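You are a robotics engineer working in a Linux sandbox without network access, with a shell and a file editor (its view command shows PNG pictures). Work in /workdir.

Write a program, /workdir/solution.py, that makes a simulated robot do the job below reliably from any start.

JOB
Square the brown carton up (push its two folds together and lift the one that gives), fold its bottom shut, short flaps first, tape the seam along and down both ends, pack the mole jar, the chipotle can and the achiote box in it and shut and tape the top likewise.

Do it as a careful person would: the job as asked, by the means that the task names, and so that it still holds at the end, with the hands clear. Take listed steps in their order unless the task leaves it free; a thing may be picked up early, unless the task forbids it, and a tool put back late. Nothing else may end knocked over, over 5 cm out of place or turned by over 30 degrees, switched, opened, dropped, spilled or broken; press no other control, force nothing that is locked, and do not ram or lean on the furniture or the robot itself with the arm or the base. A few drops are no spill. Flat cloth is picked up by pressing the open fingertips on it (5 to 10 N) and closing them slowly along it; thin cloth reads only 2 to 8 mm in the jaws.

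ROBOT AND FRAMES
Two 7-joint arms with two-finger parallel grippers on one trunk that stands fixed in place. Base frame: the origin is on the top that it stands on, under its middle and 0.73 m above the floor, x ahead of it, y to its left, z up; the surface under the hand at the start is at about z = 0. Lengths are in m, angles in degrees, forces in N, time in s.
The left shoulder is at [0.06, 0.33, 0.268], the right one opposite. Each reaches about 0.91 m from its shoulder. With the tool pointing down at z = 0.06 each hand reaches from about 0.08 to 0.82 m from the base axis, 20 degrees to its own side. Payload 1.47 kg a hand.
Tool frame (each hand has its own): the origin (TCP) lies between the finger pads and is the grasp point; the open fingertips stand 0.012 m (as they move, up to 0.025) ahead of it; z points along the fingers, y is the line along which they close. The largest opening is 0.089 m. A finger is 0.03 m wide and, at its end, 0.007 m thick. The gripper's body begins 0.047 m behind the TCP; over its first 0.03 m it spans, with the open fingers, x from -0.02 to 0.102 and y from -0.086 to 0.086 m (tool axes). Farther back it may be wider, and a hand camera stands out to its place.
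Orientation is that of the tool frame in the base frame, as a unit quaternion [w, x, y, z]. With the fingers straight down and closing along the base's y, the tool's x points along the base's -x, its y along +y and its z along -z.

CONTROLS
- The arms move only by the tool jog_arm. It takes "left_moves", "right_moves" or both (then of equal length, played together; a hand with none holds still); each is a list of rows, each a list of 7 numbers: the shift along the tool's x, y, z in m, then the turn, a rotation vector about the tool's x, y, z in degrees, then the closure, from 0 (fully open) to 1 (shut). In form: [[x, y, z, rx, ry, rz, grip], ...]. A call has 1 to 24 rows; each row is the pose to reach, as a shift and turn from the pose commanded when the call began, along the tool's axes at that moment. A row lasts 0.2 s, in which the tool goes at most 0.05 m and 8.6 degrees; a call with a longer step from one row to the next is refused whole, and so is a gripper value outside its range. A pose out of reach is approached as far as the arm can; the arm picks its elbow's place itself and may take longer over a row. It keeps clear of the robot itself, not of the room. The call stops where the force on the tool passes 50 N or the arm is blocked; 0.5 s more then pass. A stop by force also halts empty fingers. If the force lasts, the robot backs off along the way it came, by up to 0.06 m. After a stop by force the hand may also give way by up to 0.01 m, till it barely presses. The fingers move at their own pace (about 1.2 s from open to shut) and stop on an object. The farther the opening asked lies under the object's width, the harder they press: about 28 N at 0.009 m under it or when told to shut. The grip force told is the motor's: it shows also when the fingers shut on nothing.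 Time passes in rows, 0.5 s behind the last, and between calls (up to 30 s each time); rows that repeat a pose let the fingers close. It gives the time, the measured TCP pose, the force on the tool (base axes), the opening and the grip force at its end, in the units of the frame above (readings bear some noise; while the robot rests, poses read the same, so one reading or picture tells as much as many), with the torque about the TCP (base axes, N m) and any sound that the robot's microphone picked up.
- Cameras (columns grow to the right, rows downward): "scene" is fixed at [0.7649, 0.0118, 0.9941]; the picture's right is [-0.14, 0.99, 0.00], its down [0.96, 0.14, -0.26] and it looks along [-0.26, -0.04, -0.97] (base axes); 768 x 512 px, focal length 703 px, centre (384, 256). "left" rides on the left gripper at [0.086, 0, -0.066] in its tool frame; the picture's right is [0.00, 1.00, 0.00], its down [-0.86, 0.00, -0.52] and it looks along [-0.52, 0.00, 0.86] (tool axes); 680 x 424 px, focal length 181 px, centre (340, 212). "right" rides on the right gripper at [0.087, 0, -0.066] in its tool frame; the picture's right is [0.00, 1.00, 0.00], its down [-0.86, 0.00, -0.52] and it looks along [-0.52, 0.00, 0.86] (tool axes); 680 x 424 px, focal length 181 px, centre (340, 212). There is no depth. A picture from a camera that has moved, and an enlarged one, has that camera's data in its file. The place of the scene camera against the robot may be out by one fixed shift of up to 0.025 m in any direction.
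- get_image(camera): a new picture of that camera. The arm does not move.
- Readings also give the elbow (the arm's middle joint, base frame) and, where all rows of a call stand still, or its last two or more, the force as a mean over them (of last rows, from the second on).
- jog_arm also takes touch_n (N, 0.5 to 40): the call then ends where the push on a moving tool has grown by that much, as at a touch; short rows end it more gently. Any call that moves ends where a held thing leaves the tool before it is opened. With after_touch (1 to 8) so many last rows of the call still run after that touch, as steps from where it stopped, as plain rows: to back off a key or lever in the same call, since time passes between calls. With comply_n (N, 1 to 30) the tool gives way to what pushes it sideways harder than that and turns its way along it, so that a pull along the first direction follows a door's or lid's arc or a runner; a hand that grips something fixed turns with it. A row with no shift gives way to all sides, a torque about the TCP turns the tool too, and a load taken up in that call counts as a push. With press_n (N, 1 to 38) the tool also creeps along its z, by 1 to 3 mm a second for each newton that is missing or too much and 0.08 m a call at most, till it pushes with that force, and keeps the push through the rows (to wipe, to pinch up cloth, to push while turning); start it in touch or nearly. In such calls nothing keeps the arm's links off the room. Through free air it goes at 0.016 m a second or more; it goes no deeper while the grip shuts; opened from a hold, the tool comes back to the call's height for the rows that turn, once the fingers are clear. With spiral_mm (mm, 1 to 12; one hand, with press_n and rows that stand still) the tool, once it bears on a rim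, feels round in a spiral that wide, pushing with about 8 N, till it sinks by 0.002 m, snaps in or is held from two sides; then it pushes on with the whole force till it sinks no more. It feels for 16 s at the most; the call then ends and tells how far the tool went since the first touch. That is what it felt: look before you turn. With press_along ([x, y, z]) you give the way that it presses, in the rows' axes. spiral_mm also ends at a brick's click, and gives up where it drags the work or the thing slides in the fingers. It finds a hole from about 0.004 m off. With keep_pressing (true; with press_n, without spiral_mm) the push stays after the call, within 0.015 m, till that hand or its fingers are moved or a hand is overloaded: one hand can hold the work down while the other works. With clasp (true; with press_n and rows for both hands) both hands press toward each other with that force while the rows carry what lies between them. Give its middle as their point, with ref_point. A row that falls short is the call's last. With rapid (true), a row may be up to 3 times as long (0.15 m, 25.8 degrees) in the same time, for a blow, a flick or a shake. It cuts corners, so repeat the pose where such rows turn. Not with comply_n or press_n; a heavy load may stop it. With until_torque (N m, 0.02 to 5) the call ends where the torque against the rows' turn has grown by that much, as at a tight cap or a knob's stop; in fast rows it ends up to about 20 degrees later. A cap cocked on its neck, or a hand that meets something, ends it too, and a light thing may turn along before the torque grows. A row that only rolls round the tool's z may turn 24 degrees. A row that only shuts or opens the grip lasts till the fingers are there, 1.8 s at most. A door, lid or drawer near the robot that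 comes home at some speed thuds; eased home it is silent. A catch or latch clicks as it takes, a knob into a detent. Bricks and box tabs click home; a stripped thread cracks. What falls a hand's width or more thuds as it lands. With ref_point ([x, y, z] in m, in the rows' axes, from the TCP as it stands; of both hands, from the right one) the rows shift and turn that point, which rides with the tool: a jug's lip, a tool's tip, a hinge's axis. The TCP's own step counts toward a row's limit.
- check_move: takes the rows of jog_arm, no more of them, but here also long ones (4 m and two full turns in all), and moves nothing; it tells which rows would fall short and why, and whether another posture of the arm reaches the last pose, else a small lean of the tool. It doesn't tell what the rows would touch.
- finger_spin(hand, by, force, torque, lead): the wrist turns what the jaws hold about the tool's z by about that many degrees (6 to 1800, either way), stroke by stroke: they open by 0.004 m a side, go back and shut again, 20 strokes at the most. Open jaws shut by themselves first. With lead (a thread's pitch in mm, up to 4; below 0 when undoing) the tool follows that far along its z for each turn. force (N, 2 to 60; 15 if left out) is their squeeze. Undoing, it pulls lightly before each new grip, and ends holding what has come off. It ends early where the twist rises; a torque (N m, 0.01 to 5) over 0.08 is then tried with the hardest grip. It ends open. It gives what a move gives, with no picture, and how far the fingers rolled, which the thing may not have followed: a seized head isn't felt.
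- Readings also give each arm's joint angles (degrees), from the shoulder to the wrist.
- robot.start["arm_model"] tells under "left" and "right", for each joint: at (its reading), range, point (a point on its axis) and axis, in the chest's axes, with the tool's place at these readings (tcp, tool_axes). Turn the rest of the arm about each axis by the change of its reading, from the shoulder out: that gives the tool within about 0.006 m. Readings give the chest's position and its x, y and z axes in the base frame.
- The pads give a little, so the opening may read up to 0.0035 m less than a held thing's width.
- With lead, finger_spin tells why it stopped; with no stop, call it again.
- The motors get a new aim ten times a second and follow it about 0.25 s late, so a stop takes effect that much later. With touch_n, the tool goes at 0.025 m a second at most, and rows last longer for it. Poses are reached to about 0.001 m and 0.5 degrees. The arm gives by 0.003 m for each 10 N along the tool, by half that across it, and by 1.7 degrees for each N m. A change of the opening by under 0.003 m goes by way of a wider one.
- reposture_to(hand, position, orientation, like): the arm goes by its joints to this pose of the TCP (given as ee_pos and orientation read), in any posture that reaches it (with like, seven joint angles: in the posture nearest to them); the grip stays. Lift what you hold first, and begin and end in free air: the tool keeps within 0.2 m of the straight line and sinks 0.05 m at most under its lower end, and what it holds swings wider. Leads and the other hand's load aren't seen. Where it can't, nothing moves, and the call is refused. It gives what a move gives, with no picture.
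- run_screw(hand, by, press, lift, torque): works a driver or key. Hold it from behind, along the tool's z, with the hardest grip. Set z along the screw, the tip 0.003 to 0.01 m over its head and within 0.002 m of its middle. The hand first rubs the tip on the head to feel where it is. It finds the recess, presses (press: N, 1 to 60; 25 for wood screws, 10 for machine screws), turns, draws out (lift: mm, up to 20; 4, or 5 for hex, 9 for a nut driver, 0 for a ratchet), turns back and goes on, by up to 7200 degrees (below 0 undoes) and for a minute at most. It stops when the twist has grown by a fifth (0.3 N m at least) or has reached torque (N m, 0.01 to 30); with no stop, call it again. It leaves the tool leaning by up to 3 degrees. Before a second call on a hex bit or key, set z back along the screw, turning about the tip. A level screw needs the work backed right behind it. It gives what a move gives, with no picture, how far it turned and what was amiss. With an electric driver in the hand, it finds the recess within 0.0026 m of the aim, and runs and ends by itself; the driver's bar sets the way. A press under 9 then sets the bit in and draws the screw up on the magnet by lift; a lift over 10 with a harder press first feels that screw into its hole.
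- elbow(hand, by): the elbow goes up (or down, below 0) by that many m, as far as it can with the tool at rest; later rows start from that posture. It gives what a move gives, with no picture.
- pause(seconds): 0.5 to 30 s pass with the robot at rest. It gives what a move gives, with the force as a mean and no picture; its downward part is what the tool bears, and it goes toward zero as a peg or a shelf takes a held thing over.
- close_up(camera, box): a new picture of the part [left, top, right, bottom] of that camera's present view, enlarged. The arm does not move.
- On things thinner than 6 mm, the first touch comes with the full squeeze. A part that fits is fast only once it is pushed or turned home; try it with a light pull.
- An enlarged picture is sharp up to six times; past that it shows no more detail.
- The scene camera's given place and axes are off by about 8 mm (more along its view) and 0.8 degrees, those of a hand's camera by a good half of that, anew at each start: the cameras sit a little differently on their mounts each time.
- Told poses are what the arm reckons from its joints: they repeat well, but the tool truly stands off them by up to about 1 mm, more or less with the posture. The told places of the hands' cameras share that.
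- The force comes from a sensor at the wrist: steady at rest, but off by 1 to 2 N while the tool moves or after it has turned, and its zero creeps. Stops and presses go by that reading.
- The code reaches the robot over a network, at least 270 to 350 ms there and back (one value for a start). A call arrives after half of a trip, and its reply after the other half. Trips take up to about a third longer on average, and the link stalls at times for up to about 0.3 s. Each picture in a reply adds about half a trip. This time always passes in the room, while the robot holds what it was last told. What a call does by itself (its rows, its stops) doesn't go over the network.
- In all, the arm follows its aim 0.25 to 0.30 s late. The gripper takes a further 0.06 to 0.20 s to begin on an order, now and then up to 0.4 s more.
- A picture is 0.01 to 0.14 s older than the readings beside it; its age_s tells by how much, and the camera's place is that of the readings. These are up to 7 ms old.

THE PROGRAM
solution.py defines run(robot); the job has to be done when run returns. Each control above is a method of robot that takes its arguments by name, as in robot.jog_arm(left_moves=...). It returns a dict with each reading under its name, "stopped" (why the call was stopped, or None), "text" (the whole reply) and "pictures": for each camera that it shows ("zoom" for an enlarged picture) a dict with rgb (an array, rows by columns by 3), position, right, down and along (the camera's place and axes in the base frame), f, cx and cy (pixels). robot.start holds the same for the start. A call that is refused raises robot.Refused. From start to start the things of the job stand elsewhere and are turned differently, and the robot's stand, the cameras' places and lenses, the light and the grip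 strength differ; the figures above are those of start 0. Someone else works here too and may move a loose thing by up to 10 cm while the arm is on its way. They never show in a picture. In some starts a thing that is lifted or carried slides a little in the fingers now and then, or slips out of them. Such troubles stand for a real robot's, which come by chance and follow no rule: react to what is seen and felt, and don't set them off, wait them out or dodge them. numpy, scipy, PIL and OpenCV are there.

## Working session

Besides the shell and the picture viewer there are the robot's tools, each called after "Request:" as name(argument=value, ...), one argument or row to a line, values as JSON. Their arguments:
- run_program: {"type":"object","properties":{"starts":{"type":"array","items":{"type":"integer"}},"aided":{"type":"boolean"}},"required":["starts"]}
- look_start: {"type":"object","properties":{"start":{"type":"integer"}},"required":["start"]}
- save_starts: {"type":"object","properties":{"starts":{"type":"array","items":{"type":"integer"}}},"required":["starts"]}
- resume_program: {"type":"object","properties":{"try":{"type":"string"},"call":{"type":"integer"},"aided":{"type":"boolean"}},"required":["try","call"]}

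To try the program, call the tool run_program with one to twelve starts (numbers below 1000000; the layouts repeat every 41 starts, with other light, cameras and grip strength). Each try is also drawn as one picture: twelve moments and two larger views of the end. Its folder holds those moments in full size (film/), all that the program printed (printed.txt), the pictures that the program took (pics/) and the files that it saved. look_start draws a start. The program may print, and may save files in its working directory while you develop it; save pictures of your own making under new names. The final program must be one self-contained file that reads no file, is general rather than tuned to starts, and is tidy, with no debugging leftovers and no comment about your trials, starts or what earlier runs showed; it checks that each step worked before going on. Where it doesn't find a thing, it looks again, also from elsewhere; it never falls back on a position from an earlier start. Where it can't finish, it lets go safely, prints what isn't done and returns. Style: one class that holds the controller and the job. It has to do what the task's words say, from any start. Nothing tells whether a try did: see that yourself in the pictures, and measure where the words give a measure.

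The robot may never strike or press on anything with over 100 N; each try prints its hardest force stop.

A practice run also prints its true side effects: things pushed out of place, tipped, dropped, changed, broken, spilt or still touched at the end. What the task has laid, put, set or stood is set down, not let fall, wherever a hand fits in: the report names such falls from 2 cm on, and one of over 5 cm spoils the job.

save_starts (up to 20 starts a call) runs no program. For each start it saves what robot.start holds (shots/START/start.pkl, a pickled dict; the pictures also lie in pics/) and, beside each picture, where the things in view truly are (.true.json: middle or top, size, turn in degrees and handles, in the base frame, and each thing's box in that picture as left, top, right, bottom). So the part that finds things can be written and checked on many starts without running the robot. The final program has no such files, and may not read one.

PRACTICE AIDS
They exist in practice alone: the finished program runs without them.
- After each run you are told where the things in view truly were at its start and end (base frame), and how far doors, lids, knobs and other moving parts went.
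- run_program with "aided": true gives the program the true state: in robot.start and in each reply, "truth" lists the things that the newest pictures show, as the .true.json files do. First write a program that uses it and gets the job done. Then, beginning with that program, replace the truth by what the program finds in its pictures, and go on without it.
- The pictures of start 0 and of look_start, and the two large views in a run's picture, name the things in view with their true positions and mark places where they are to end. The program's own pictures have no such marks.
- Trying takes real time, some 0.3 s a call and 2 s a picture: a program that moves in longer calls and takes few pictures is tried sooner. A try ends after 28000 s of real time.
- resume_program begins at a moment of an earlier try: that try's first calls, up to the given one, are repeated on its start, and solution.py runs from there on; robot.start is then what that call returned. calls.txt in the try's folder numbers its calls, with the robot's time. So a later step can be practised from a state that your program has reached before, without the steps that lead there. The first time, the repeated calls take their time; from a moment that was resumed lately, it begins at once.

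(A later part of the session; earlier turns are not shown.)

```bash
cd /workdir && cat dev/lietest.py; cat dev/harness.py | head -90; python3 dev/lk.py 2>&1 | tail -3; cat dev/lk.py
```

```text
import sys; sys.path.insert(0,'/workdir/dev')
from relook import *
ns,d=dry.make(27)
for run in sys.argv[1:]:
  for n in sorted(int(f.split('_')[-1][:-4]) for f in glob.glob(f'/workdir/runs/{run}/look*')):
    views,d.pose,d.form,T,pics=getlook(ns,run,n); g=T.get('red tape gun')
    if not g: continue
    p=ns['vec'](*g['handles'][0][:2],g['yaw']); d.hide(views,'carton'); ok=d.spy_near(views,'tape gun',.12,p)
    print(n,g['tilt'],g['handles'][0][2],ok and (d.lie,np.round((d.pose['tape gun']-p)*(1e3,1e3,1)).tolist()))


import sys, pickle, os, time, traceback
sys.path.insert(0, '/workdir/dev'); sys.path.insert(0, '/workdir')
from lib import Log, proj, V, lookat, readlog
np.set_printoptions(precision=3, suppress=True, linewidth=160)
say = print; _out = []
def print(*a, **k):
    if not _out: _out.append(open('out.txt', 'w'))
    say(*a, **k, file=_out[0], flush=True)
class Dev(Packer):
    """Packer with logging, state snapshots (for resume) and truth helpers."""
    def __init__(s, robot, state=None):
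        r = Log(robot); r.start = dict(robot.start); s.aided = 'truth' in r.start
        if 'left_ee_pos' not in r.start: r.start = dict(r.pause(seconds=0.5))
        r.start.setdefault('arm_model', pickle.load(open('/workdir/shots/0/start.pkl', 'rb'))['arm_model'])
        Packer.__init__(s, r); s.T = {}
        if state:
            d = pickle.load(open('/workdir/runs/%s/state_%s.pkl' % state, 'rb')); r.n += d.pop('n'); d.pop('aided'); s.__dict__.update(d)
            s.free = s.things['room'][0][0][1] + .1, s.things['room'][1][0][1] - .5
    def mark(s, name, text=''):
        d = {k: v for k, v in s.__dict__.items() if k not in ('robot', 'reply', 'arm')}; d['n'] = s.robot.n; d['_reply'] = {k: v for k, v in s.reply.items() if k != 'pictures'}
        pickle.dump(d, open('state_%s.pkl' % name, 'wb')); print('==', name, text, 'call', s.robot.n, 't=%.0f' % s.reply['time'])
    def look(s, cameras=("scene", "left", "right")):
        R = {c: s.robot.get_image(camera=c) for c in cameras}
        s.T = {t['name'].replace('brown carton ', ''): t for r in R.values() for t in r.get('truth', [])}
        pickle.dump((s.cameras, s.pose, s.form, [np.concatenate(p) for p in zip(*(s.standing(h) for h in HANDS))], list(cameras), s.T, {c: R[c]['pictures'][c] for c in R}), open('look_%d.pkl' % s.robot.n, 'wb'))
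        return s.views({c: R[c]['pictures'][c] for c in R})
    def report(s, name, pose, mark):
        T = s.T; t = None
        if name == 'carton':
            for a, b, k in (('right wall', 'left wall', 0), ('back wall', 'front wall', 90)):
                if a in T and b in T: t = V(*np.add(T[a]['centre'], T[b]['centre'])[:2] / 2, heading(np.subtract(T[a]['centre'], T[b]['centre'])) + k)
            if t is None and 'inside' in T:
                i = T['inside']
                if s.form == 'flat': t = V(*(i['top'] + rot(UP, i['yaw'] - 90) @ V(-.045, .085, 0))[:2], i['yaw'])
                elif 'lying' not in s.form: t = V(*i['top'][:2], i['yaw'])
        elif name == 'tape gun' and 'red tape gun' in T: g = T['red tape gun']; t = V(*g['handles'][0][:2], g['yaw'])
        elif name in T: t = V(*T[name]['centre'][:2], T[name]['yaw'] if 'box' in name else pose[2])
        print(' see', name.split()[-1], '%.3f %.3f %.0f' % tuple(pose[:3]), *np.round(pose[3:]), 'q%.2f' % mark, '' if t is None else 'err %.0f %.0f %.1f' % (*(1e3 * (pose[:2] - t[:2])), wrap(pose[2] - t[2], 180)))
    def show(s, tag=''):
        T = {t['name'].replace('brown carton ', ''): t for t in s.robot.get_image(camera='scene').get('truth', [])} if s.aided else {}
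        w = [t['now'] if 'back' not in n else round(180 - t['now'], 1) for n, t in T.items() if 'wall' in n]
        print(' ', tag, *w[:1], ' '.join('%s%s=%.0f' % (n[0].upper(), n.split()[1][0], t['now']) for n, t in sorted(T.items()) if 'flap' in n and abs(t['now']) > 1.5), 'F', s.force('left').round(1), s.force('right').round(1))
    def peek(s, cam, P, half):
        c = s.robot.get_image(camera=cam)['pictures'][cam]
        u = proj(c, P); r = half * c['f'] / ((np.array(P) - c['position']) @ c['along'])
        box = [max(0, int(u[0] - 1.6 * r)), max(0, int(u[1] - r)), min(int(2 * c['cx']), int(u[0] + 1.6 * r)), min(int(2 * c['cy']), int(u[1] + r))]
        try: return s.robot.close_up(camera=cam, box=box)
        except s.robot.Refused as e: print('peek', box, e)
    def begin(s, k, text):
        if s.span[0] <= k <= s.span[1] + 1: s.step = k; s.mark(k, text)
        return s.span[0] <= k <= s.span[1]
    def trouble(s, text, e):
        where = '>'.join(x.name for x in traceback.extract_tb(e.__traceback__)[2:]); print('TROUBLE', s.robot.n, where); say('[%d] call %d: %s (%s)' % (s.step, s.robot.n, str(e)[:70], where[-50:]))
    def play(s, first=0, last=99):
        s.span = first, last
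        if first == 0: pickle.dump(s.robot.start, open('start.pkl', 'wb'))
        s.do_job(); say('last step', s.step)
    return _nx.concatenate(arrs, 1, dtype=dtype, casting=casting)
           ~~~~~~~~~~~~~~~^^^^^^^^^^^^^^^^^^^^^^^^^^^^^^^^^^^^^^^
ValueError: need at least one array to concatenate
"""lk.py RUN N:cam[:l,t,r,b] ... -> /tmp/m.png"""
import sys,pickle,cv2,numpy as np
ims=[]
for a in sys.argv[2:]:
    n,c,*b=a.split(':'); im=np.array(pickle.load(open(f'/workdir/runs/{sys.argv[1]}/look_{n}.pkl','rb'))[6][c]['rgb'])[...,::-1]
    if b: l,t,r,bt=map(int,b[0].split(',')); im=im[t:bt,l:r]
    ims.append(cv2.resize(im,(int(340*im.shape[1]/im.shape[0]),340),interpolation=cv2.INTER_AREA if im.shape[0]>340 else cv2.INTER_CUBIC))
cv2.imwrite('/tmp/m.png',np.hstack(ims))
```

```bash
cd /workdir && cat > dev/lie2.py <<'E'
import sys; sys.path.insert(0,'/workdir/dev')
from relook import *
ns,d=dry.make(27)
def one(a):
    run,n=a
    views,d.pose,d.form,T,pics=getlook(ns,run,n); g=T.get('red tape gun')
    if not g: return
    p=ns['vec'](*g['handles'][0][:2],g['yaw']); d.hide(views,'carton')
    hub=ns['search'](views,[(ns['drum'](.037,.053,.055),'some red',1)],*ns['around'](ns['placed'](ns['HUB'],p),.17,.025)); o=''
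    for f in ns['LIES']:
        S=ns['SHAPES'][f]; q=ns['search'](views,S,*ns['around']((*hub[:2],p[2]),.14,.02,180,10))
        o+=' | %.2f %.2f'%(ns['quality'](views,S,q),1e3*ns['likeness'](views,S,q[None])[0])
    return '%s %d %d tilt %s %s'%(run[-4:],n,len(views),g['tilt'],o)
jobs=[]
for run in sys.argv[1:]:
    t=open(f'/workdir/runs/{run}/out.txt').read(); N=sorted(int(f.split('_')[-1][:-4]) for f in glob.glob(f'/workdir/runs/{run}/look*'))
    for m in re.finditer(r'tape gun has slipped from the fingers.\nTROUBLE (\d+)',t): jobs+=[(run,n) for n in N if n>int(m[1])][:4]
from multiprocessing import Pool
for o in Pool(2).imap(one,jobs):
    if o: print(o)
E
sed -i 's/^import sys; sys.path/import re,sys; sys.path/' dev/lie2.py; timeout 400 python3 dev/lie2.py $(cd runs; grep -l "tape gun has slipped" 06[0-9]*/out.txt | xargs -n1 dirname | grep -v "^06[478]")
```

```text
rt12 669 3 tilt 0  | 0.68 12.74 | 0.46 6.68 | 0.34 8.33
rt12 675 3 tilt 0  | 0.68 12.84 | 0.47 6.81 | 0.36 8.62
rt12 680 3 tilt 0  | 0.77 13.18 | 0.61 8.34 | 0.54 11.62
rt12 697 3 tilt 0  | 0.73 13.60 | 0.56 8.28 | 0.47 10.77
rt13 583 3 tilt 0  | 0.74 8.06 | 0.45 3.26 | 0.33 4.63
rt13 587 2 tilt 0  | 0.79 6.51 | 0.62 4.47 | 0.56 7.10
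rt13 602 3 tilt 0  | 0.78 3.02 | 0.61 1.62 | 0.49 2.99
rt13 606 2 tilt 0  | 0.78 7.11 | 0.68 5.03 | 0.56 7.09
rt13 620 3 tilt 0  | 0.74 8.67 | 0.59 5.07 | 0.57 9.23
rt13 624 2 tilt 0  | 0.79 6.35 | 0.61 4.45 | 0.57 7.07
rt13 639 3 tilt 0  | 0.78 3.03 | 0.61 1.61 | 0.50 3.00
rt13 643 2 tilt 0  | 0.77 7.10 | 0.68 5.03 | 0.55 6.87
rt13 310 2 tilt 90  | 0.02 0.16 | 0.57 4.21 | 0.72 8.92
rt13 323 2 tilt 0  | 0.61 4.83 | 0.72 3.03 | 0.38 4.24
rt13 523 2 tilt 90  | -0.04 -0.34 | 0.56 4.10 | 0.72 8.80
rt13 537 3 tilt 0  | 0.76 7.31 | 0.50 4.02 | 0.58 6.71
4143 191 3 tilt 176  | -0.63 -7.82 | 0.27 2.04 | -0.06 -1.16
4143 195 2 tilt 176  | 0.00 0.64 | 0.68 3.73 | 0.20 1.93
4143 209 2 tilt 176  | 0.00 -0.59 | 0.71 4.38 | 0.18 2.22
4143 223 3 tilt 0  | 0.66 12.45 | 0.58 7.77 | 0.52 10.76
4143 329 2 tilt 0  | 0.74 5.63 | 0.59 4.20 | 0.51 6.18
4143 351 2 tilt 0  | 0.61 4.83 | 0.66 4.82 | 0.45 4.43
4143 732 3 tilt 0  | 0.54 6.06 | 0.38 2.42 | 0.34 2.29
4143 736 2 tilt 0  | 0.80 4.95 | 0.58 3.15 | 0.51 5.17
4143 751 3 tilt 0  | 0.77 3.03 | 0.56 1.42 | 0.51 2.82
4143 756 2 tilt 0  | 0.69 5.76 | 0.68 4.86 | 0.48 4.92
4145 172 3 tilt 0  | 0.51 5.93 | 0.36 2.07 | 0.17 2.22
4145 176 2 tilt 0  | 0.79 5.06 | 0.61 3.44 | 0.53 5.40
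4145 196 2 tilt 0  | 0.74 6.59 | 0.70 5.18 | 0.52 5.85
4154 164 2 tilt 0  | 0.82 8.22 | 0.70 5.67 | 0.59 8.29
4154 201 3 tilt 90  | -0.11 -2.26 | 0.52 8.40 | 0.55 14.47
4154 201 3 tilt 90  | -0.11 -2.26 | 0.52 8.40 | 0.55 14.47
4154 205 2 tilt 90  | 0.33 2.91 | 0.61 6.19 | 0.71 11.59
4154 211 3 tilt 90  | -0.15 -2.91 | 0.53 8.26 | 0.58 14.16
4154 215 2 tilt 90  | 0.32 2.86 | 0.61 6.12 | 0.70 11.41
4171 170 2 tilt 0  | 0.74 6.11 | 0.57 4.24 | 0.57 6.98
```

```bash
cd /workdir && python3 - <<'E'
import sys; sys.path.insert(0,'dev')
from ed import *
sub('d_find','''            pose = search(views, SHAPES[form], *ranges)
            self.report(name, pose, quality(views, SHAPES[form], pose))  # DEV
            if quality(views, SHAPES[form], pose) > LEAST_QUALITY.get(name if name == "carton" else form, 0.15):
                found.append((likeness(views, SHAPES[form], pose[None])[0], form, pose))
                if form == name:
                    break
''','''            pose = search(views, SHAPES[form], *ranges)
            mark = quality(views, SHAPES[form], pose)
            self.report(name, pose, mark)  # DEV
            if mark > LEAST_QUALITY.get(name if name == "carton" else form, 0.15):
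                found.append((likeness(views, SHAPES[form], pose[None])[0], form, pose))
            if form == name and mark > 0.5:
                break
''')
E
grep -n "== 18" -A40 runs/069_start4171/out.txt | cut -c1-200; grep -n "== 7" -A14 runs/069_start4171/out.txt | cut -c1-200; grep -h "^stop" runs/06[0-9]*/out.txt | head -20
```

```text
174:== 18 turn the carton round call 630 t=1235
175-stop -1.29 [  0.688  -0.181 -60.865] [   0.64    -0.062 -135.   ]
176-reach 0.38 left leaflet gap 0.024 ball 14 slack 16 haste 19 [ 75.  46. -42. 102.   6.  16. 159.]
177-reach -0.96 right leaflet gap -0.043 ball 13 slack 48 haste 13 [-9. 43. -0. 78. 43. 52. 23.]
178-Trying to turn the carton round: the right arm has no room to work.
179-TROUBLE 630 set_for_tape>swivel>carry>approach>reach
180-stop -0.43 [  0.688  -0.181 -60.865] [   0.659   -0.168 -135.   ]
181-reach 0.0 left leaflet gap 0.032 ball 14 slack 3 haste 17 [  9.  74.  41.  33. -11.  57.  60.]
182-reach -0.37 right leaflet gap -0.014 ball 13 slack 4 haste 18 [-14.  66.  24.  34.  -3.  83.  56.]
183-Trying to turn the carton round: the right arm has no room to work.
184-TROUBLE 630 set_for_tape>swivel>carry>approach>reach
185-stop 0.01 [  0.688  -0.181 -60.865] [   0.678   -0.059 -135.   ]
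186-reach 0.37 left leaflet gap 0.024 ball 14 slack 15 haste 18 [-4. 68. 41. 45. -6. 56. 51.]
187-reach 0.02 right leaflet gap 0.007 ball 14 slack 3 haste 21 [-9. 64.  7. 33. 12. 84. 52.]
188- see carton 0.689 -0.180 -62 q0.89 err 1 -1 -0.4
189-clasp 11.5
190-  carried 10.6 88.1 Bt=90 Ft=90 Lt=90 Rt=90 F [ 8.7  6.2 -1.3] [-7.4 -8.4  6. ]
191-stop 0.06 [   0.678   -0.059 -135.   ] [   0.678   -0.059 -225.   ]
192-reach 0.14 left leaflet gap 0.012 ball 14 slack 7 haste 22 [ 85.  46. -53. 110.  11.  21. 168.]
193-reach 0.15 right leaflet gap 0.012 ball 14 slack 7 haste 21 [ 56.  10. -36. 131. -16.  18. 168.]
194- see carton 0.678 -0.058 -135 q0.88 err -0 -0 0.5
195-clasp 11.5
196-  carried 10.5 88.1 Bb=90 Bt=90 Ft=90 Lt=90 Rt=90 F [ 6.8  6.7 -0.3] [-7.1 -9.   7.1]
197- see carton 0.679 -0.058 -225 q0.89 err 1 -1 -0.1
198-clasp 11.3
199-  carried 9.8 88.1 Bt=90 Ft=90 Lt=90 Rt=90 F [-6.3  8.4  3.8] [ 4.3 -8.2  0.2]
200-== 19 tape the second half of the top seam call 688 t=1367
201- see carton 0.678 -0.060 -238 q0.88 err -1 -0 0.0
202-bear [-1.5  1.5  8.5]
203-reach 0.31 right leaflet gap 0.039 ball 16 slack 11 haste 24 [   2.   15.   17.  121.  163.   51. -164.]
204- see gun 0.808 -0.449 186 q0.75 err -2 -1 0.5
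205-handle 0.7
206-roll [ 2.9 -3.6 -0.6] 2
207-roll [ 2.2 -3.8 -0.5] 3
208-wall 0.0011288124120857786
209-roll [ 0.5 -1.   7.3] 5
210-roll [ 0.5 -0.8  7.5] 7
211-roll [ 0.6 -0.6  7. ] 8
212- see carton 0.680 -0.062 -237 q0.91 err 1 -3 1.0
213-tape [43 38 42 65 63 64 60 57 56 51]
214-== 20 take the hands away call 738 t=1454
64:== 7 turn the carton round call 201 t=382
65-stop 0.21 [  0.62   -0.055 129.274] [ 0.636 -0.04  45.   ]
66-reach 0.19 left leaflet gap 0.015 ball 14 slack 19 haste 20 [-153.  -47.  156.   70.   58.   61.   25.]
67- see carton 0.620 -0.053 130 q0.90 err -0 1 0.2
68-clasp 12.2
69-  carried 11.0 87.8 Bb=90 Fb=90 Lb=90 Rb=90 F [7.  8.4 0. ] [ -4.6 -10.9   4.8]
70-reach 0.33 left room gap 0.052 ball 1 slack 11 haste 18 [-156.  -55.  163.   41.   38.   78.   51.]
71- see carton 0.638 -0.041 45 q0.91 err 2 -1 -0.3
72-clasp 12.5
73-  carried 11.6 87.8 Bb=90 Fb=90 Lb=90 Rb=90 F [9.2 6.8 0.7] [-6.9 -9.9  6.4]
74- see carton 0.633 -0.079 -44 q0.91 err -1 -0 0.7
75-clasp 13.0
76-  carried 9.3 87.8 Bb=90 Fb=90 Lb=90 Rb=90 F [-1.9  8.   1.2] [  2.9 -10.2   1.7]
77-== 8 tape the second half of the bottom seam call 258 t=522
78-reach -0.01 left room gap 0.108 ball 0 slack 3 haste 13 [ 17.  61.  35.  33.   4.  66. 123.]
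stop 0.21 [  0.62   -0.055 129.274] [ 0.636 -0.04  45.   ]
stop -1.29 [  0.688  -0.181 -60.865] [   0.64    -0.062 -135.   ]
stop -0.43 [  0.688  -0.181 -60.865] [   0.659   -0.168 -135.   ]
stop 0.01 [  0.688  -0.181 -60.865] [   0.678   -0.059 -135.   ]
stop 0.06 [   0.678   -0.059 -135.   ] [   0.678   -0.059 -225.   ]
```

```bash
cd /workdir && grep -n "def axes_of" -A8 src/a_geom.py; python3 - <<'E'
import sys; sys.path.insert(0,'dev')
from lib import readlog
import numpy as np
np.set_printoptions(precision=3,suppress=True,linewidth=170)
for run,rng in (('069_start4240',range(88,102)),('069_start4281',range(104,118))):
    L=readlog('runs/'+run+'/log.pkl') if True else 0
    for i in rng:
        e=L[i]; r=e[-1] if isinstance(e,(tuple,list)) else e
        if 'left_ee_pos' in r: print(i,e[0] if isinstance(e,(tuple,list)) else '',np.array(r['left_ee_pos']),np.array(r['left_joint angles']).round(),r['left_wrist_force'],r['left_gripper_width'],(r['stopped'] or '')[:60])
E
```

```text
Traceback (most recent call last):
  File "<stdin>", line 6, in <module>
  File "/workdir/dev/lib.py", line 100, in readlog
    f=open(d+'/log.pkl','rb'); L=[]
NotADirectoryError: [Errno 20] Not a directory: 'runs/069_start4240/log.pkl/log.pkl'
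```

```bash
cd /workdir && grep -n "def axes_of" -A8 src/*.py; python3 - <<'E'
import sys; sys.path.insert(0,'dev')
from lib import readlog
import numpy as np
np.set_printoptions(precision=3,suppress=True,linewidth=170)
for run,rng in (('069_start4240',range(84,100)),('069_start4281',range(100,116))):
    L=readlog('runs/'+run)
    for i in rng:
        e=L[i]; r=e[-1] if isinstance(e,(tuple,list)) else e
        if 'left_ee_pos' in r: print(i,e[0] if isinstance(e,(tuple,list)) else '',np.array(r['left_ee_pos']),np.array(r['left_joint angles']).round(),r['left_wrist_force'],r['left_gripper_width'],r['left_gripper_force'],(r['stopped'] or '')[:60])
E
```

```text
src/b_sight.py:80:def axes_of(pose, left=False):
src/b_sight.py-81-    """A thing's middle on the table and its axes along and across; with left, along points to the robot's left."""
src/b_sight.py-82-    along = rot(UP, 90 + wrap(pose[2] - 90, 180) if left else pose[2]) @ X
src/b_sight.py-83-    return vec(pose[0], pose[1], 0), along, np.cross(along, UP)
src/b_sight.py-84-
src/b_sight.py-85-
src/b_sight.py-86-def placed(points, pose):
src/b_sight.py-87-    """Points of a thing in the base frame, for poses (x, y, heading, and perhaps the slant of its upright edges)."""
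src/b_sight.py-88-    x, y, turn, *slant = np.asarray(pose).T[(...,) + (None,) * (points.ndim - 1)]
84 jog_arm [0.271 0.393 0.063] [  50.  -42.  -73.  159.  138.  -31. -119.] [0.0, 0.5, -0.2] 0.0225 0.0 
85 jog_arm [0.271 0.393 0.04 ] [  54.  -39.  -79.  160.  135.  -26. -117.] [0.1, 0.0, 0.0] 0.0225 0.0 
86 jog_arm [0.283 0.383 0.037] [  60.  -36.  -80.  159.  136.  -24. -113.] [-7.2, 6.7, 1.7] 0.0239 4.2 
87 jog_arm [0.288 0.375 0.051] [  61.  -35.  -76.  158.  138.  -26. -110.] [-21.8, 20.3, 1.9] 0.0275 14.7 
89 jog_arm [0.327 0.401 0.149] [  62.  -48.  -69.  142.  145.  -50. -124.] [-3.2, 3.6, 2.0] 0.0231 2.1 
90 jog_arm [0.398 0.425 0.201] [  88.  -58.  -80.  114.  142.  -72. -145.] [-0.8, 1.7, 2.2] 0.0229 0.3 
92 jog_arm [0.399 0.421 0.195] [  88.  -58.  -80.  115.  141.  -71. -144.] [-2.0, 1.0, 9.7] 0.0235 2.9 
94 jog_arm [0.399 0.421 0.195] [  89.  -58.  -80.  115.  141.  -71. -144.] [-1.8, 0.9, 9.7] 0.0235 2.5 
95 jog_arm [0.406 0.396 0.193] [  91.  -57.  -80.  116.  141.  -69. -141.] [-0.1, 0.5, -0.1] 0.0359 1.0 stopped in row 6 (left hand): the held thing left the tool; 
96 jog_arm [0.433 0.294 0.112] [ 109.  -52.  -92.  123.  137.  -50. -127.] [0.0, -0.2, 0.3] 0.0221 0.0 
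97 pause [0.433 0.294 0.112] [ 109.  -52.  -92.  123.  137.  -50. -127.] [0.1, 0.1, 0.4] 0.0221 0.0 
99 jog_arm [0.398 0.422 0.192] [  88.  -58.  -80.  116.  140.  -70. -144.] [0.0, 0.3, 0.0] 0.0221 0.1 
100 jog_arm [0.283 0.399 0.167] [  47.  -53.  -56.  150.  146.  -53. -117.] [0.1, -0.5, -0.6] 0.0215 0.1 
101 jog_arm [0.281 0.398 0.062] [  55.  -45.  -76.  157.  134.  -34. -116.] [-0.3, -0.3, -0.2] 0.0215 0.0 
102 jog_arm [0.281 0.398 0.039] [  59.  -42.  -82.  158.  130.  -29. -114.] [0.2, 0.2, -0.4] 0.0215 0.0 
103 jog_arm [0.292 0.388 0.037] [  64.  -39.  -83.  158.  131.  -26. -110.] [-7.2, 6.8, 1.2] 0.023 4.3 
104 jog_arm [0.298 0.38  0.05 ] [  65.  -38.  -79.  156.  134.  -29. -107.] [-21.8, 19.8, 1.5] 0.0273 14.0 
106 jog_arm [0.335 0.397 0.15 ] [  65.  -49.  -69.  142.  141.  -51. -117.] [-4.8, 4.1, 3.5] 0.0226 2.1 
107 jog_arm [0.418 0.413 0.201] [  90.  -56.  -79.  115.  140.  -68. -132.] [-1.6, 0.9, 2.9] 0.0218 0.3 
109 jog_arm [0.419 0.411 0.196] [  90.  -56.  -80.  116.  140.  -67. -132.] [-2.2, 0.3, 10.2] 0.0238 2.5 
111 jog_arm [0.419 0.411 0.196] [  90.  -56.  -80.  115.  140.  -67. -132.] [-2.4, -0.1, 9.5] 0.023 1.9 
112 jog_arm [0.476 0.298 0.146] [ 112.  -52.  -90.  115.  136.  -54. -118.] [-1.9, 0.2, 9.1] 0.0175 7.0 stopped in row 16 (left hand): the force on the tool passed 
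113 pause [0.475 0.299 0.145] [ 112.  -52.  -90.  115.  135.  -54. -118.] [-0.8, 1.5, 6.2] 0.0222 0.4 
115 jog_arm [0.477 0.294 0.145] [ 112.  -52.  -90.  115.  136.  -53. -118.] [-2.1, 1.3, 7.1] 0.0226 0.8 stopped in row 4 (left hand): the force on the tool passed i
```

```bash
cd /workdir && python3 - <<'E'
import glob,re,numpy as np
P=[];B=[]
for f in sorted(glob.glob('runs/0[56][0-9]*/out.txt')):
    t=open(f).read()
    for m in re.finditer(r'  press (\S*) .*F \[(.*)\] \[(.*)\]',t):
        a,b=(np.array(x.split(),float) for x in m.groups()[1:]); P.append((round(max(a[2],b[2]),1),m[1],f[5:-8]))
    for m in re.finditer(r'  bent (\S*) .*F \[(.*)\] \[(.*)\]',t):
        a,b=(np.array(x.split(),float) for x in m.groups()[1:]); B.append((round(max(np.linalg.norm(a),np.linalg.norm(b)),1),m[1],f[5:-8]))
print(len(P),sorted(P)[:10],sorted(P)[-3:]); print(sorted(B)[:12],sorted(B)[-6:])
E
grep -h "Trying to square" runs/0[56]*/out.txt runs/06[478]*/printed.txt | sort | uniq -c
```

```text
63 [(np.float64(0.4), '27.2', '069_start4240'), (np.float64(2.1), '28.0', '069_start4240'), (np.float64(2.9), '92.1', '054_start22'), (np.float64(2.9), '93.2', '069_start4154'), (np.float64(3.1), '104.3', '069_start4199'), (np.float64(3.7), '90.1', '067_start4121'), (np.float64(3.7), '90.8', '062_start345292'), (np.float64(4.1), '88.8', '067_start4101'), (np.float64(4.5), '89.9', '056_start37'), (np.float64(4.6), '93.3', '069_start4145')] [(np.float64(10.2), '92.8', '069_start4281'), (np.float64(10.7), '91.5', '069_start4158'), (np.float64(11.0), '92.8', '069_start4199')]
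[(np.float64(0.4), '26.3', '069_start4240'), (np.float64(0.4), '26.5', '069_start4240'), (np.float64(0.9), '27.2', '069_start4240'), (np.float64(5.0), '135.0', '069_start4199'), (np.float64(5.0), '135.0', '069_start4199'), (np.float64(5.1), '135.0', '069_start4281'), (np.float64(5.8), '135.0', '069_start4281'), (np.float64(6.0), '135.0', '069_start4158'), (np.float64(6.5), '135.0', '069_start4281'), (np.float64(23.1), '135.0', '069_start4171'), (np.float64(23.8), '135.0', '067_start4130'), (np.float64(23.9), '135.0', '055_start30')] [(np.float64(33.3), '135.1', '067_start4120'), (np.float64(33.5), '135.1', '056_start34'), (np.float64(33.5), '135.1', '056_start36'), (np.float64(33.5), '135.1', '067_start4101'), (np.float64(33.6), '135.1', '062_start933758'), (np.float64(42.0), '135.1', '069_start4143')]
      2 Trying to square the carton: a finger has come off its fold.
      9 Trying to square the carton: the carton does not stay square.
      1 Trying to square the carton: the fingers have missed the folds.
      1 Trying to square the carton: the left arm has no room to work.
     20 Trying to square the carton: the right arm has no room to work.
```

```bash
cd /workdir && python3 - <<'E'
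import sys; sys.path.insert(0,'dev')
from ed import *
cut('e_job','    def slide(','    # ------------------------------------------------------------ squaring','''    def slide(self, name, way, options, newtons):
        """Presses fingertips on a thing and slides it over the table. way(pose, option) gives the hands' steps."""
        def steps(pose, option):
            first, *rest = way(pose, option)
            return [{h: moved(w, max(height - w[0][2], 0.01) * UP) for h, w in first.items()} for height in (0.18, 0)] + rest

        _, low, *onward = self.approach(name, steps, options)[0]
        self.come_down(low)
        for hand in low:
            if not self.press(hand, -UP, newtons, self.force(hand), 0.0005, 0.025):
                raise Trouble(f"the fingertips have missed the {name}")
        level = [{h: moved(w, (self.aim[h][0] - w[0]) * UP) for h, w in step.items()} for step in onward]
        self.move(level, step=0.008, turn=2, touch_n=14)
        self.move([{h: moved(self.aim[h], 0.08 * UP) for h in low}])

''')
sub('e_job','''        def way(pose, goal):
            return [poke(placed(vec(-0.02, 0, 0.014), p), axes_of(p)[2], 0, 0.0) for p in (pose, goal)]

''','''        def drag(pose, goal):
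            return [{"right": poke(placed(vec(-0.02, 0, 0.014), p), axes_of(p)[2], 0, 0.0)} for p in (pose, goal)]

        def wheel(pose, goal):
            return [{h: poke(vec(*p[:2], 0.014) + 0.1 * SIDE[h] * left, SIDE[h] * left, 0, 0.3) for h in HANDS}
                    for p in np.linspace(pose, goal, 6) for left in [rot(UP, p[2] - goal[2]) @ Y]]

''','''        self.slide("left" if now[1] > 0.1 else "right", "carton", way, [goal], 7)
''','''        self.slide("carton", wheel if abs(askew) > 45 else drag, [goal], 7)
''','''            return [poke(top + s * unit(by), rot(UP, option[0]) @ X, option[1], 0.45, edge=-0.015) for s in (0, min(norm(by), 0.18))]
''','''            return [{"right": poke(top + s * unit(by), rot(UP, option[0]) @ X, option[1], 0.45, edge=-0.015)}
                    for s in (0, min(norm(by), 0.18))]
''','self.slide("right", "tape gun"','self.slide("tape gun"',
'''        """The pose of the wall on which a flat or half-open carton lies, and how far it stands open."""
        angle = 90 - pose[3] if len(pose) > 3 else 2.0
        return vec(*placed(-SHORT / 2 * cos(angle) * X, pose[:3])[:2], pose[2]), angle
''','''        """The pose of the wall on which a flat or half-open carton lies, and how far it stands open."""
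        angle = 90 - pose[3] if len(pose) > 3 else FLAT
        return vec(*placed(-SHORT / 2 * cos(angle) * X, pose[:3])[:2], pose[2]), angle
''','''        wall, start = self.lower_wall(pose)
        steps = [self.fold_step(wall, start, 0.012, 0.13), self.fold_step(wall, start, 0.012, 0.002)]
        for share in np.linspace(0.05, 1, 14):
            angle = start + (88 - start) * share
''','''        wall, seen = self.lower_wall(pose)
        start = max(seen - 9, FLAT)  # a half-open carton is first pressed down a little, which seats the finger at its fold
        steps = [self.fold_step(wall, seen, 0.012, rise) for rise in (0.13, 0.025, 0.002)]
        steps += [self.fold_step(wall, start, gap, seat=0.001) for gap in (0.007, -0.007)]
        for share in np.linspace(0.05, 1, 14):
            angle = start + (88 - start) * share
''')
cut('e_job','''        steps = self.approach("carton", self.raising, [end])[0]''','''        self.form = "lying tube"
        self.note("carton", (*end, 0))''','''        steps = self.approach("carton", self.raising, [end])[0]
        wall, seen = self.lower_wall(self.pose["carton"])
        self.move(steps[1:2])
        self.come_down(steps[2], 5)
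        rest, flat = self.squeeze(), seen < 16

        def push(way, least, **options):
            if not self.move(way, **options):
                self.move(steps[4:1:-2], step=0.012)
                raise Trouble("the fold does not give")
            if flat and self.squeeze() - rest < least:
                raise Trouble("a finger has come off its fold")

        push(steps[3:5], 3, step=0.004)
        if flat:
            push([self.fold_step(wall, 7, gap, seat=0.001) for gap in (-0.014, -0.02 - 0.002 * min(self.failures, 2))], 12, step=0.003)
        self.show("pushed")  # DEV
        del self.things["carton"]
        push(steps[6:12], 2, step=0.012, touch_n=12)
        push(steps[12:], -np.inf, step=0.012)
''')
sub('e_job','def crease_folds(self, overbend):','def crease_folds(self):',
'''        self.go(lifter, *map(bent, np.linspace(90, overbend, 8)), step=0.012)
        self.call("pause", seconds=10)
''','''        arc = [bent(angle) for angle in np.linspace(90, 144, 8)]
        self.go(lifter, *arc, step=0.012)
        self.call("pause", seconds=10)
''','''        self.go(lifter, *map(bent, np.linspace(overbend, 90, 8)), step=0.012)
''','''        self.go(lifter, *arc[::-1], step=0.012)
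''','self.crease_folds(145 + 2 * self.failures)','self.crease_folds()')
sub('b_sight','TRIES = 5 ','FLAT = 2.0  # by this angle the flat carton stands open\nTRIES = 5 ')
E
grep -n "def square" -A18 src/e_job.py; grep -h -A1 "^  back " runs/06[2-9]*/out.txt | grep "see carton" | awk '{print $6}' | sort -n | uniq -c | tr '\n' ';'; grep -n "TROUBLE\|see carton\|bent" runs/069_start4143/out.txt | head -14; grep -n "" runs/069_start4240/calls.txt | sed -n 100,112p
```

```text
182:    def square(self):
183-        if self.failures:
184-            self.form = "lying tube"
185-            self.find("carton")
186-            if self.pose["carton"][3] > 81:
187-                self.form = "flat"
188-                self.note("carton", self.pose["carton"][:3])
189-        if self.form == "flat":
190-            self.make_room()
191-        self.raise_walls()
192-        self.crease_folds()
193-        self.find("carton")
194-        if abs(self.pose["carton"][3]) > 9:
195-            raise Trouble("the carton does not stay square")
196-
197-    # ------------------------------------------------- turning with two hands
198-
199-    @staticmethod
200-    def clasp_way(course, hand, pose, style):
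      5 -21.0;      1 -20.0;      1 -4.0;      1 -3.0;     13 -2.0;      9 -1.0;      5 -0.0;      2 0.0;      1 59.0;      1 61.0;      1 62.0;2: see carton 0.536 -0.094 93 q0.96 
5: see carton 0.537 -0.095 92 q0.97 err 1 -0 -1.0
6: see carton 0.537 -0.096 93 q-2.69 err 1 -1 -0.3
15: see carton 0.537 -0.097 92 q0.97 err -0 -2 -0.5
17:TROUBLE 19 raise_walls>push
18: see carton 0.538 -0.109 93 85.0 q0.92 err 1 1 -0.3
20: see carton 0.537 -0.112 93 q0.97 err 0 -2 0.1
22:TROUBLE 35 raise_walls>push
23: see carton 0.539 -0.128 93 85.0 q0.93 err -0 5 -0.3
25: see carton 0.540 -0.135 93 q0.97 err 0 -2 0.0
29:  bent 135.1  F [-4.1  9.8 40.6] [-0.1  0.   0.3]
32: see carton 0.540 -0.008 95 -2.0 q0.94 err 0 -2 -0.3
35: see carton 0.540 -0.008 95 -3.0 q0.94 err 1 -2 0.1
38: see carton 0.542 -0.010 96 q0.82 err 0 -2 0.4
100:100 252.0 s get_image
101:101 254.3 s jog_arm
102:102 254.6 s get_image
103:103 255.1 s get_image
104:104 255.6 s get_image
105:105 257.1 s get_image
106:106 257.6 s get_image
107:107 258.2 s get_image
108:108 282.5 s reposture_to
109:109 283.9 s reposture_to
110:110 285.0 s jog_arm
111:111 285.4 s get_image
112:112 286.0 s get_image
```

```bash
cd /workdir && sed -n 12,30p runs/069_start4143/out.txt; python3 - <<'E'
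import sys; sys.path.insert(0,'dev')
from lib import readlog
import numpy as np
np.set_printoptions(precision=4,suppress=True,linewidth=170)
L=readlog('runs/069_start4143')
for i in list(range(12,20))+list(range(28,36))+list(range(44,54)):
    e=L[i]; r=e[-1]
    if e[0]=='jog_arm': print(i,*[x for h in ('left','right') for x in (np.array(r[h+'_ee_pos']),r[h+'_wrist_force'],r[h+'_gripper_width'])],(r['stopped'] or '')[:60])
E
grep -h "  pushed" runs/06[0-9]*/out.txt | awk '{print $2}' | sort -n | uniq -c | tr '\n' ';'
```

```text
 see tray 0.499 0.307 165 q0.47 
== 1 square the carton call 8 t=14
room 0.00886322187357718
 see carton 0.537 -0.097 92 q0.97 err -0 -2 -0.5
Trying to square the carton: a finger has come off its fold.
TROUBLE 19 raise_walls>push
 see carton 0.538 -0.109 93 85.0 q0.92 err 1 1 -0.3
room 0.00886322187357718
 see carton 0.537 -0.112 93 q0.97 err 0 -2 0.1
Trying to square the carton: a finger has come off its fold.
TROUBLE 35 raise_walls>push
 see carton 0.539 -0.128 93 85.0 q0.93 err -0 5 -0.3
room 0.00886322187357718
 see carton 0.540 -0.135 93 q0.97 err 0 -2 0.0
  pushed 5.9  F [-3.3 27.6  1.2] [  2.2 -27.8  -0.2]
  up 87.5  F [0.  1.4 0.8] [ 0.1 -1.3 -0.1]
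  press 91.0  F [-1.4  1.3  7.1] [-0.3 -1.6  0.1]
  bent 135.1  F [-4.1  9.8 40.6] [-0.1  0.   0.3]
halt in row 7 (left hand): the held thing left the tool; the commanded pose is now the measured o
15 [0.528  0.1182 0.167 ] [6.3, -1.7, 0.1] 0.022 [ 0.547  -0.3314  0.1565] [0.1, -0.4, -0.2] 0.0 
16 [0.5276 0.1186 0.0615] [6.8, -1.6, 0.0] 0.022 [ 0.5456 -0.3309  0.0512] [0.5, -0.2, -0.4] 0.0 
17 [0.5282 0.1181 0.0385] [-0.4, 0.0, 0.0] 0.022 [ 0.5457 -0.3312  0.0286] [0.0, 0.4, 0.1] 0.0 
18 [0.5301 0.1051 0.0369] [-1.3, 8.7, 2.1] 0.0234 [ 0.5462 -0.3183  0.0262] [0.3, -8.2, 0.8] 0.0 
19 [0.5302 0.0897 0.0506] [-0.4, 6.3, -0.5] 0.0231 [ 0.5474 -0.3016  0.0303] [0.9, -3.9, 6.1] 0.0 
31 [0.5267 0.1029 0.1667] [0.1, 0.0, 0.1] 0.022 [ 0.5494 -0.3463  0.1564] [0.5, -0.1, 0.0] 0.0 
32 [0.5263 0.1043 0.0618] [0.0, -0.3, 0.0] 0.022 [ 0.5498 -0.3461  0.0523] [0.4, -0.2, 0.3] 0.0 
33 [0.5258 0.1041 0.0389] [0.1, -0.3, 0.3] 0.022 [ 0.5495 -0.3469  0.0291] [0.3, -0.1, -0.1] 0.0 
34 [0.5275 0.0901 0.0369] [-1.2, 7.3, 1.8] 0.0234 [ 0.5491 -0.3329  0.0268] [0.1, -8.0, 0.2] 0.0 
35 [0.5281 0.0688 0.0512] [-0.1, -0.5, 0.0] 0.022 [ 0.5506 -0.3126  0.0304] [0.7, 0.1, 6.5] 0.0 
47 [0.5284 0.0799 0.1675] [0.0, 0.5, -0.3] 0.022 [ 0.5533 -0.369   0.1562] [0.2, 0.1, 0.3] 0.0 
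48 [0.528  0.0801 0.062 ] [0.4, 0.5, -0.1] 0.022 [ 0.5532 -0.3696  0.0518] [-0.1, 0.1, 0.0] 0.0 
49 [0.5276 0.0792 0.0394] [-0.4, 0.1, -0.5] 0.022 [ 0.5524 -0.3696  0.0278] [-0.2, 0.1, 0.0] 0.0 
50 [0.53   0.0667 0.037 ] [-1.6, 8.6, 1.8] 0.0234 [ 0.5523 -0.3566  0.0266] [0.2, -8.2, 1.0] 0.0 
51 [0.5341 0.0635 0.0489] [-3.3, 27.6, 1.2] 0.0273 [ 0.5526 -0.3559  0.0269] [2.2, -27.8, -0.2] 0.0 
53 [0.5293 0.0693 0.1491] [0.1, 4.0, 0.6] 0.0227 [ 0.5545 -0.3108  0.0312] [-1.0, -7.4, 7.9] 0.0 
      6 F;      1 5.6;      1 5.7;      1 5.8;      1 5.9;      3 6.1;      1 6.2;      3 6.3;      2 6.4;      3 6.5;      3 6.6;      1 6.7;      3 7.0;      2 7.1;      2 7.2;      1 7.3;      1 7.5;
```

```bash
cd /workdir && python3 - <<'E'
import sys; sys.path.insert(0,'dev')
from ed import *
sub('e_job','rise=0.0, sink=0.0, seat=0.0):','rise=0.0, sink=0.0, seated=False):',
'''        rise lifts both hands, sink lowers the one at the upper fold and seat the one on the table."""
''','''        rise lifts both hands and sink lowers the one at the upper fold. If seated, the other bears down a little."""
''','''        lean = np.interp(angle, (60, 88), (7, 26))
''','''        lean, seat = np.interp(angle, (60, 88), (7, 26)), 0.001 * (1 + self.failures % 3) * seated
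''','(wall, start, gap, seat=0.001)','(wall, start, gap, seated=True)',
'(wall, 7, gap, seat=0.001) for gap in (-0.014, -0.02 - 0.002 * min(self.failures, 2))]','(wall, 7, gap, seated=True) for gap in (-0.014, -0.02 - 0.001 * self.failures)]')
E
sed -n 68,196p src/e_job.py
cat > exp.py <<'E'
def run(robot):
    d=Dev(robot,('069_start4240',1)); d.span=(1,3); d.step=1
    d.aim={h:(*d.measured(h),g) for h,g in zip(HANDS,(.75,1.))}
    d.form='lying tube'; d.note('carton',(0.431,0.294,105,59.)); d.failures=1
    if d.attempt('square',d.square):
        d.failures=0; d.play(2,2)
E
python3 build.py exp.py
```

```text
        self.move([{h: moved(self.aim[h], 0.08 * UP) for h in low}])

    # ------------------------------------------------------------ squaring

    def fold_step(self, pose, angle, gap=0.0, rise=0.0, sink=0.0, seated=False):
        """Both hands at the two folds of a carton that lies on a long wall with this pose and stands open by this angle.

        Each has an edge of a fingertip in the groove of its fold, or stands a gap off it.
        rise lifts both hands and sink lowers the one at the upper fold. If seated, the other bears down a little."""
        middle, along, _ = axes_of(pose)
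        lifter = "left" if along[1] > 0 else "right"
        lean, seat = np.interp(angle, (60, 88), (7, 26)), 0.001 * (1 + self.failures % 3) * seated
        low = middle - (LONG / 2 + gap + CARD * sin(angle)) * along + (0.03 * sin(lean) + rise - seat) * UP
        high = middle + (LONG / 2 + SHORT * cos(angle) + gap) * along + (CARD + SHORT * sin(angle) + rise - sink) * UP
        half, tip = fingertip(0.75)
        R = frame(-UP * cos(22) - along * sin(22), np.cross(along, UP) * SIDE[lifter])
        return {lifter: (high - R @ vec(0, -SIDE[lifter] * half, tip), R, 0.75), OTHER[lifter]: poke(low, -along, lean, edge=-0.015)}

    @staticmethod
    def lower_wall(pose):
        """The pose of the wall on which a flat or half-open carton lies, and how far it stands open."""
        angle = 90 - pose[3] if len(pose) > 3 else FLAT
        return vec(*placed(-SHORT / 2 * cos(angle) * X, pose[:3])[:2], pose[2]), angle

    def make_room(self):
        """Slides the flat carton round if it lies too far askew, and aside if the fingers have no room at its folds."""
        def room(pose):
            step = self.fold_step(*self.lower_wall(pose), gap=0.012)
            return min(gap_to_blocks(self.rim(pose), 0, self.blocks(("carton", "table"))),
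                       *(self.hand_gap(h, [step[h]], ("carton", "table")) for h in HANDS))

        def drag(pose, goal):
            return [{"right": poke(placed(vec(-0.02, 0, 0.014), p), axes_of(p)[2], 0, 0.0)} for p in (pose, goal)]

        def wheel(pose, goal):
            return [{h: poke(vec(*p[:2], 0.014) + 0.1 * SIDE[h] * left, SIDE[h] * left, 0, 0.3) for h in HANDS}
                    for p in np.linspace(pose, goal, 6) for left in [rot(UP, p[2] - goal[2]) @ Y]]

        now = self.pose["carton"]
        askew = wrap(now[2] - 90, 180)
        print("room", room(now))  # DEV
        if abs(askew) > 45:
            now = now + (0, 0, 22 * np.sign(askew) - askew)
        elif room(now) > 0.004:
            return
        changes = [vec(x, y, turn) for x in (-0.04, -0.02, 0, 0.02) for y in np.arange(-0.075, 0.08, 0.015) for turn in range(-16, 17, 8)]
        goal = now + max(changes, key=lambda c: min(room(now + c), 0.014) - 0.08 * norm(c * (1, 1, 0.004)))
        print("drag", goal - now, room(goal))  # DEV DRY
        self.slide("carton", wheel if abs(askew) > 45 else drag, [goal], 7)
        self.note("carton", goal)

    def raising(self, pose, end):
        """Steps that come down at the folds and open the carton till it lies square with the pose end."""
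        wall, seen = self.lower_wall(pose)
        start = max(seen - 9, FLAT)  # a half-open carton is first pressed down a little, which seats the finger at its fold
        steps = [self.fold_step(wall, seen, 0.012, rise) for rise in (0.13, 0.025, 0.002)]
        steps += [self.fold_step(wall, start, gap, seated=True) for gap in (0.007, -0.007)]
        for share in np.linspace(0.05, 1, 14):
            angle = start + (88 - start) * share
            steps.append(self.fold_step(wall + (end - wall) * share ** 2, angle, np.interp(angle, (8, 45, 88), (-0.014, -0.004, 0.0))))
        return steps

    def raise_walls(self):
        """Pushes the two folds together and lifts the one that gives, till the carton lies square."""
        form, self.form = self.form, "lying tube"
        end = self.best_place(TIPPING, *self.clasp_needs(partial(self.tipping, *self.tips()[0])))[0]
        self.form = form
        self.note("carton", self.pose["carton"])
        steps = self.approach("carton", self.raising, [end])[0]
        wall, seen = self.lower_wall(self.pose["carton"])
        self.move(steps[1:2])
        self.come_down(steps[2], 5)
        rest, flat = self.squeeze(), seen < 16

        def push(way, least, **options):
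            if not self.move(way, **options):
                self.move(steps[4:1:-2], step=0.012)
                raise Trouble("the fold does not give")
            if flat and self.squeeze() - rest < least:
                raise Trouble("a finger has come off its fold")

        push(steps[3:5], 3, step=0.004)
        if flat:
            push([self.fold_step(wall, 7, gap, seated=True) for gap in (-0.014, -0.02 - 0.001 * self.failures)], 12, step=0.003)
        self.show("pushed")  # DEV
        del self.things["carton"]
        push(steps[6:12], 2, step=0.012, touch_n=12)
        push(steps[12:], -np.inf, step=0.012)
        self.form = "lying tube"
        self.note("carton", (*end, 0))
        self.show("up")  # DEV

    def crease_folds(self):
        """Bends the lying carton past square by its upper fold, so that it springs back to square."""
        wall = self.pose["carton"][:3]
        lifter, stay = self.fold_step(wall, 90)

        def bent(angle):
            return self.fold_step(wall, angle, (CARD - 0.005 * cos(angle)) / sin(angle), sink=np.interp(angle, (90, 125), (0.009, 0.006)))[lifter]

        self.go(lifter, bent(90), step=0.002)
        self.show("press")  # DEV
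        out, inward = -axes_of(wall)[1], min(self.near_side(stay) - self.aim[stay][0][0], 0) * X
        if not self.go(stay, poke(self.aim[stay][0] + 0.08 * UP + 0.06 * out + 0.7 * inward, out, 16),
                       poke(self.aim[stay][0] + 0.22 * UP + 0.11 * out + inward, out, 8)):
            raise Trouble("a hand does not get out of the way")
        arc = [bent(angle) for angle in np.linspace(90, 144, 8)]
        self.go(lifter, *arc, step=0.012)
        self.call("pause", seconds=10)
        self.show("bent")  # DEV
        self.go(lifter, *arc[::-1], step=0.012)
        self.show("back")  # DEV
        self.shift(lifter, 0.05 * UP + 0.02 * axes_of(wall)[1], step=0.01)

    def square(self):
        if self.failures:
            self.form = "lying tube"
            self.find("carton")
            if self.pose["carton"][3] > 81:
                self.form = "flat"
                self.note("carton", self.pose["carton"][:3])
        if self.form == "flat":
            self.make_room()
        self.raise_walls()
        self.crease_folds()
        self.find("carton")
        if abs(self.pose["carton"][3]) > 9:
            raise Trouble("the carton does not stay square")
```

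Request:
resume_program(
  try="069_start4240",
  call=104,
  aided=true,
)

```text
start 4240: the program ran to its end; ended at 371 s after 52 calls; force stops 0; side effects: none; picture: runs/070_start4240/film.png
truly, at the start (base frame, m): mole jar middle [0.292, 0.611, 0.038], turned -29.0 degrees; brown carton inside top [0.543, 0.254, 0.089], turned 156.0 degrees; chipotle can middle [0.232, 0.537, 0.027], turned -47.0 degrees; achiote box middle [0.171, 0.464, 0.019], turned -35.0 degrees; brown carton left top flap middle [0.52, 0.117, 0.009], turned to 0.0 degrees (shut 90.0, open 0.0); brown carton front top flap middle [0.487, 0.128, 0.002], turned to 0.0 degrees (shut 90.0, open 0.0); red tape gun middle [0.701, 0.025, 0.029], turned -130.0 degrees; brown carton left wall middle [0.557, 0.199, 0.009], turned to 2.0 degrees (shut 90.0, open 0.0); carton leaflet middle [0.195, 0.039, 0.133], turned 137.0 degrees; aluminum tray middle [0.232, 0.537, 0.007], turned -39.0 degrees; brown carton back top flap middle [0.332, 0.198, 0.012], turned to 0.0 degrees (shut 90.0, open 0.0); brown carton right top flap middle [0.301, 0.216, 0.005], turned to -0.0 degrees (shut 90.0, open 0.0); brown carton left bottom flap middle [0.594, 0.281, 0.009], turned to 0.0 degrees (shut 90.0, open 0.0); brown carton back wall middle [0.37, 0.283, 0.012], turned to 178.0 degrees (shut 90.0, open 0.0); brown carton front bottom flap middle [0.564, 0.299, 0.002], turned to 0.0 degrees (shut 90.0, open 0.0)
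truly, at the end (base frame, m): brown carton middle [0.514, 0.326, 0.137], turned 104.0 degrees; mole jar middle [0.292, 0.611, 0.038], turned -29.0 degrees; brown carton inside top [0.43, 0.305, 0.181], turned 104.0 degrees; chipotle can middle [0.232, 0.537, 0.027], turned -47.0 degrees; achiote box middle [0.171, 0.464, 0.019], turned -35.0 degrees; brown carton right bottom flap middle [0.4, 0.425, 0.226], turned to -0.0 degrees (shut 90.0, open 0.0); brown carton left bottom flap middle [0.459, 0.189, 0.226], turned to 0.0 degrees (shut 90.0, open 0.0); brown carton left wall middle [0.459, 0.189, 0.137], turned to 88.7 degrees (shut 90.0, open 0.0); brown carton right wall middle [0.399, 0.425, 0.137], turned to 88.7 degrees (shut 90.0, open 0.0); brown carton left top flap middle [0.459, 0.189, 0.047], turned to 0.0 degrees (shut 90.0, open 0.0); brown carton right top flap middle [0.4, 0.425, 0.047], turned to -0.0 degrees (shut 90.0, open 0.0); brown carton back bottom flap middle [0.345, 0.288, 0.23], turned to 0.0 degrees (shut 90.0, open 0.0); brown carton back wall middle [0.345, 0.288, 0.137], turned to 91.3 degrees (shut 90.0, open 0.0); brown carton front bottom flap middle [0.514, 0.326, 0.23], turned to 0.1 degrees (shut 90.0, open 0.0); aluminum tray middle [0.232, 0.537, 0.007], turned -39.0 degrees; brown carton back top flap middle [0.345, 0.288, 0.043], turned to 0.1 degrees (shut 90.0, open 0.0)
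truly, parts that move: brown carton left top flap turns from 90 (shut) to 0 (open) degrees: 0 at the start, 0 to 0 on the way, 0 at the end; brown carton front top flap turns from 90 (shut) to 0 (open) degrees: 0 at the start, 0 to 0.4 on the way, 0.4 at the end; brown carton left wall turns from 90 (shut) to 0 (open) degrees: 2 at the start, 2 to 135.1 on the way, 88.7 at the end; brown carton back top flap turns from 90 (shut) to 0 (open) degrees: 0 at the start, 0 to 0.1 on the way, 0.1 at the end; brown carton right top flap turns from 90 (shut) to 0 (open) degrees: -0 at the start, -0 to -0 on the way, -0 at the end; brown carton left bottom flap turns from 90 (shut) to 0 (open) degrees: 0 at the start, 0 to 0 on the way, 0 at the end; brown carton back wall turns from 90 (shut) to 0 (open) degrees: 178 at the start, 45 to 178 on the way, 91.3 at the end; brown carton front bottom flap turns from 90 (shut) to 0 (open) degrees: 0 at the start, 0 to 0.2 on the way, 0.1 at the end
last step 3
```

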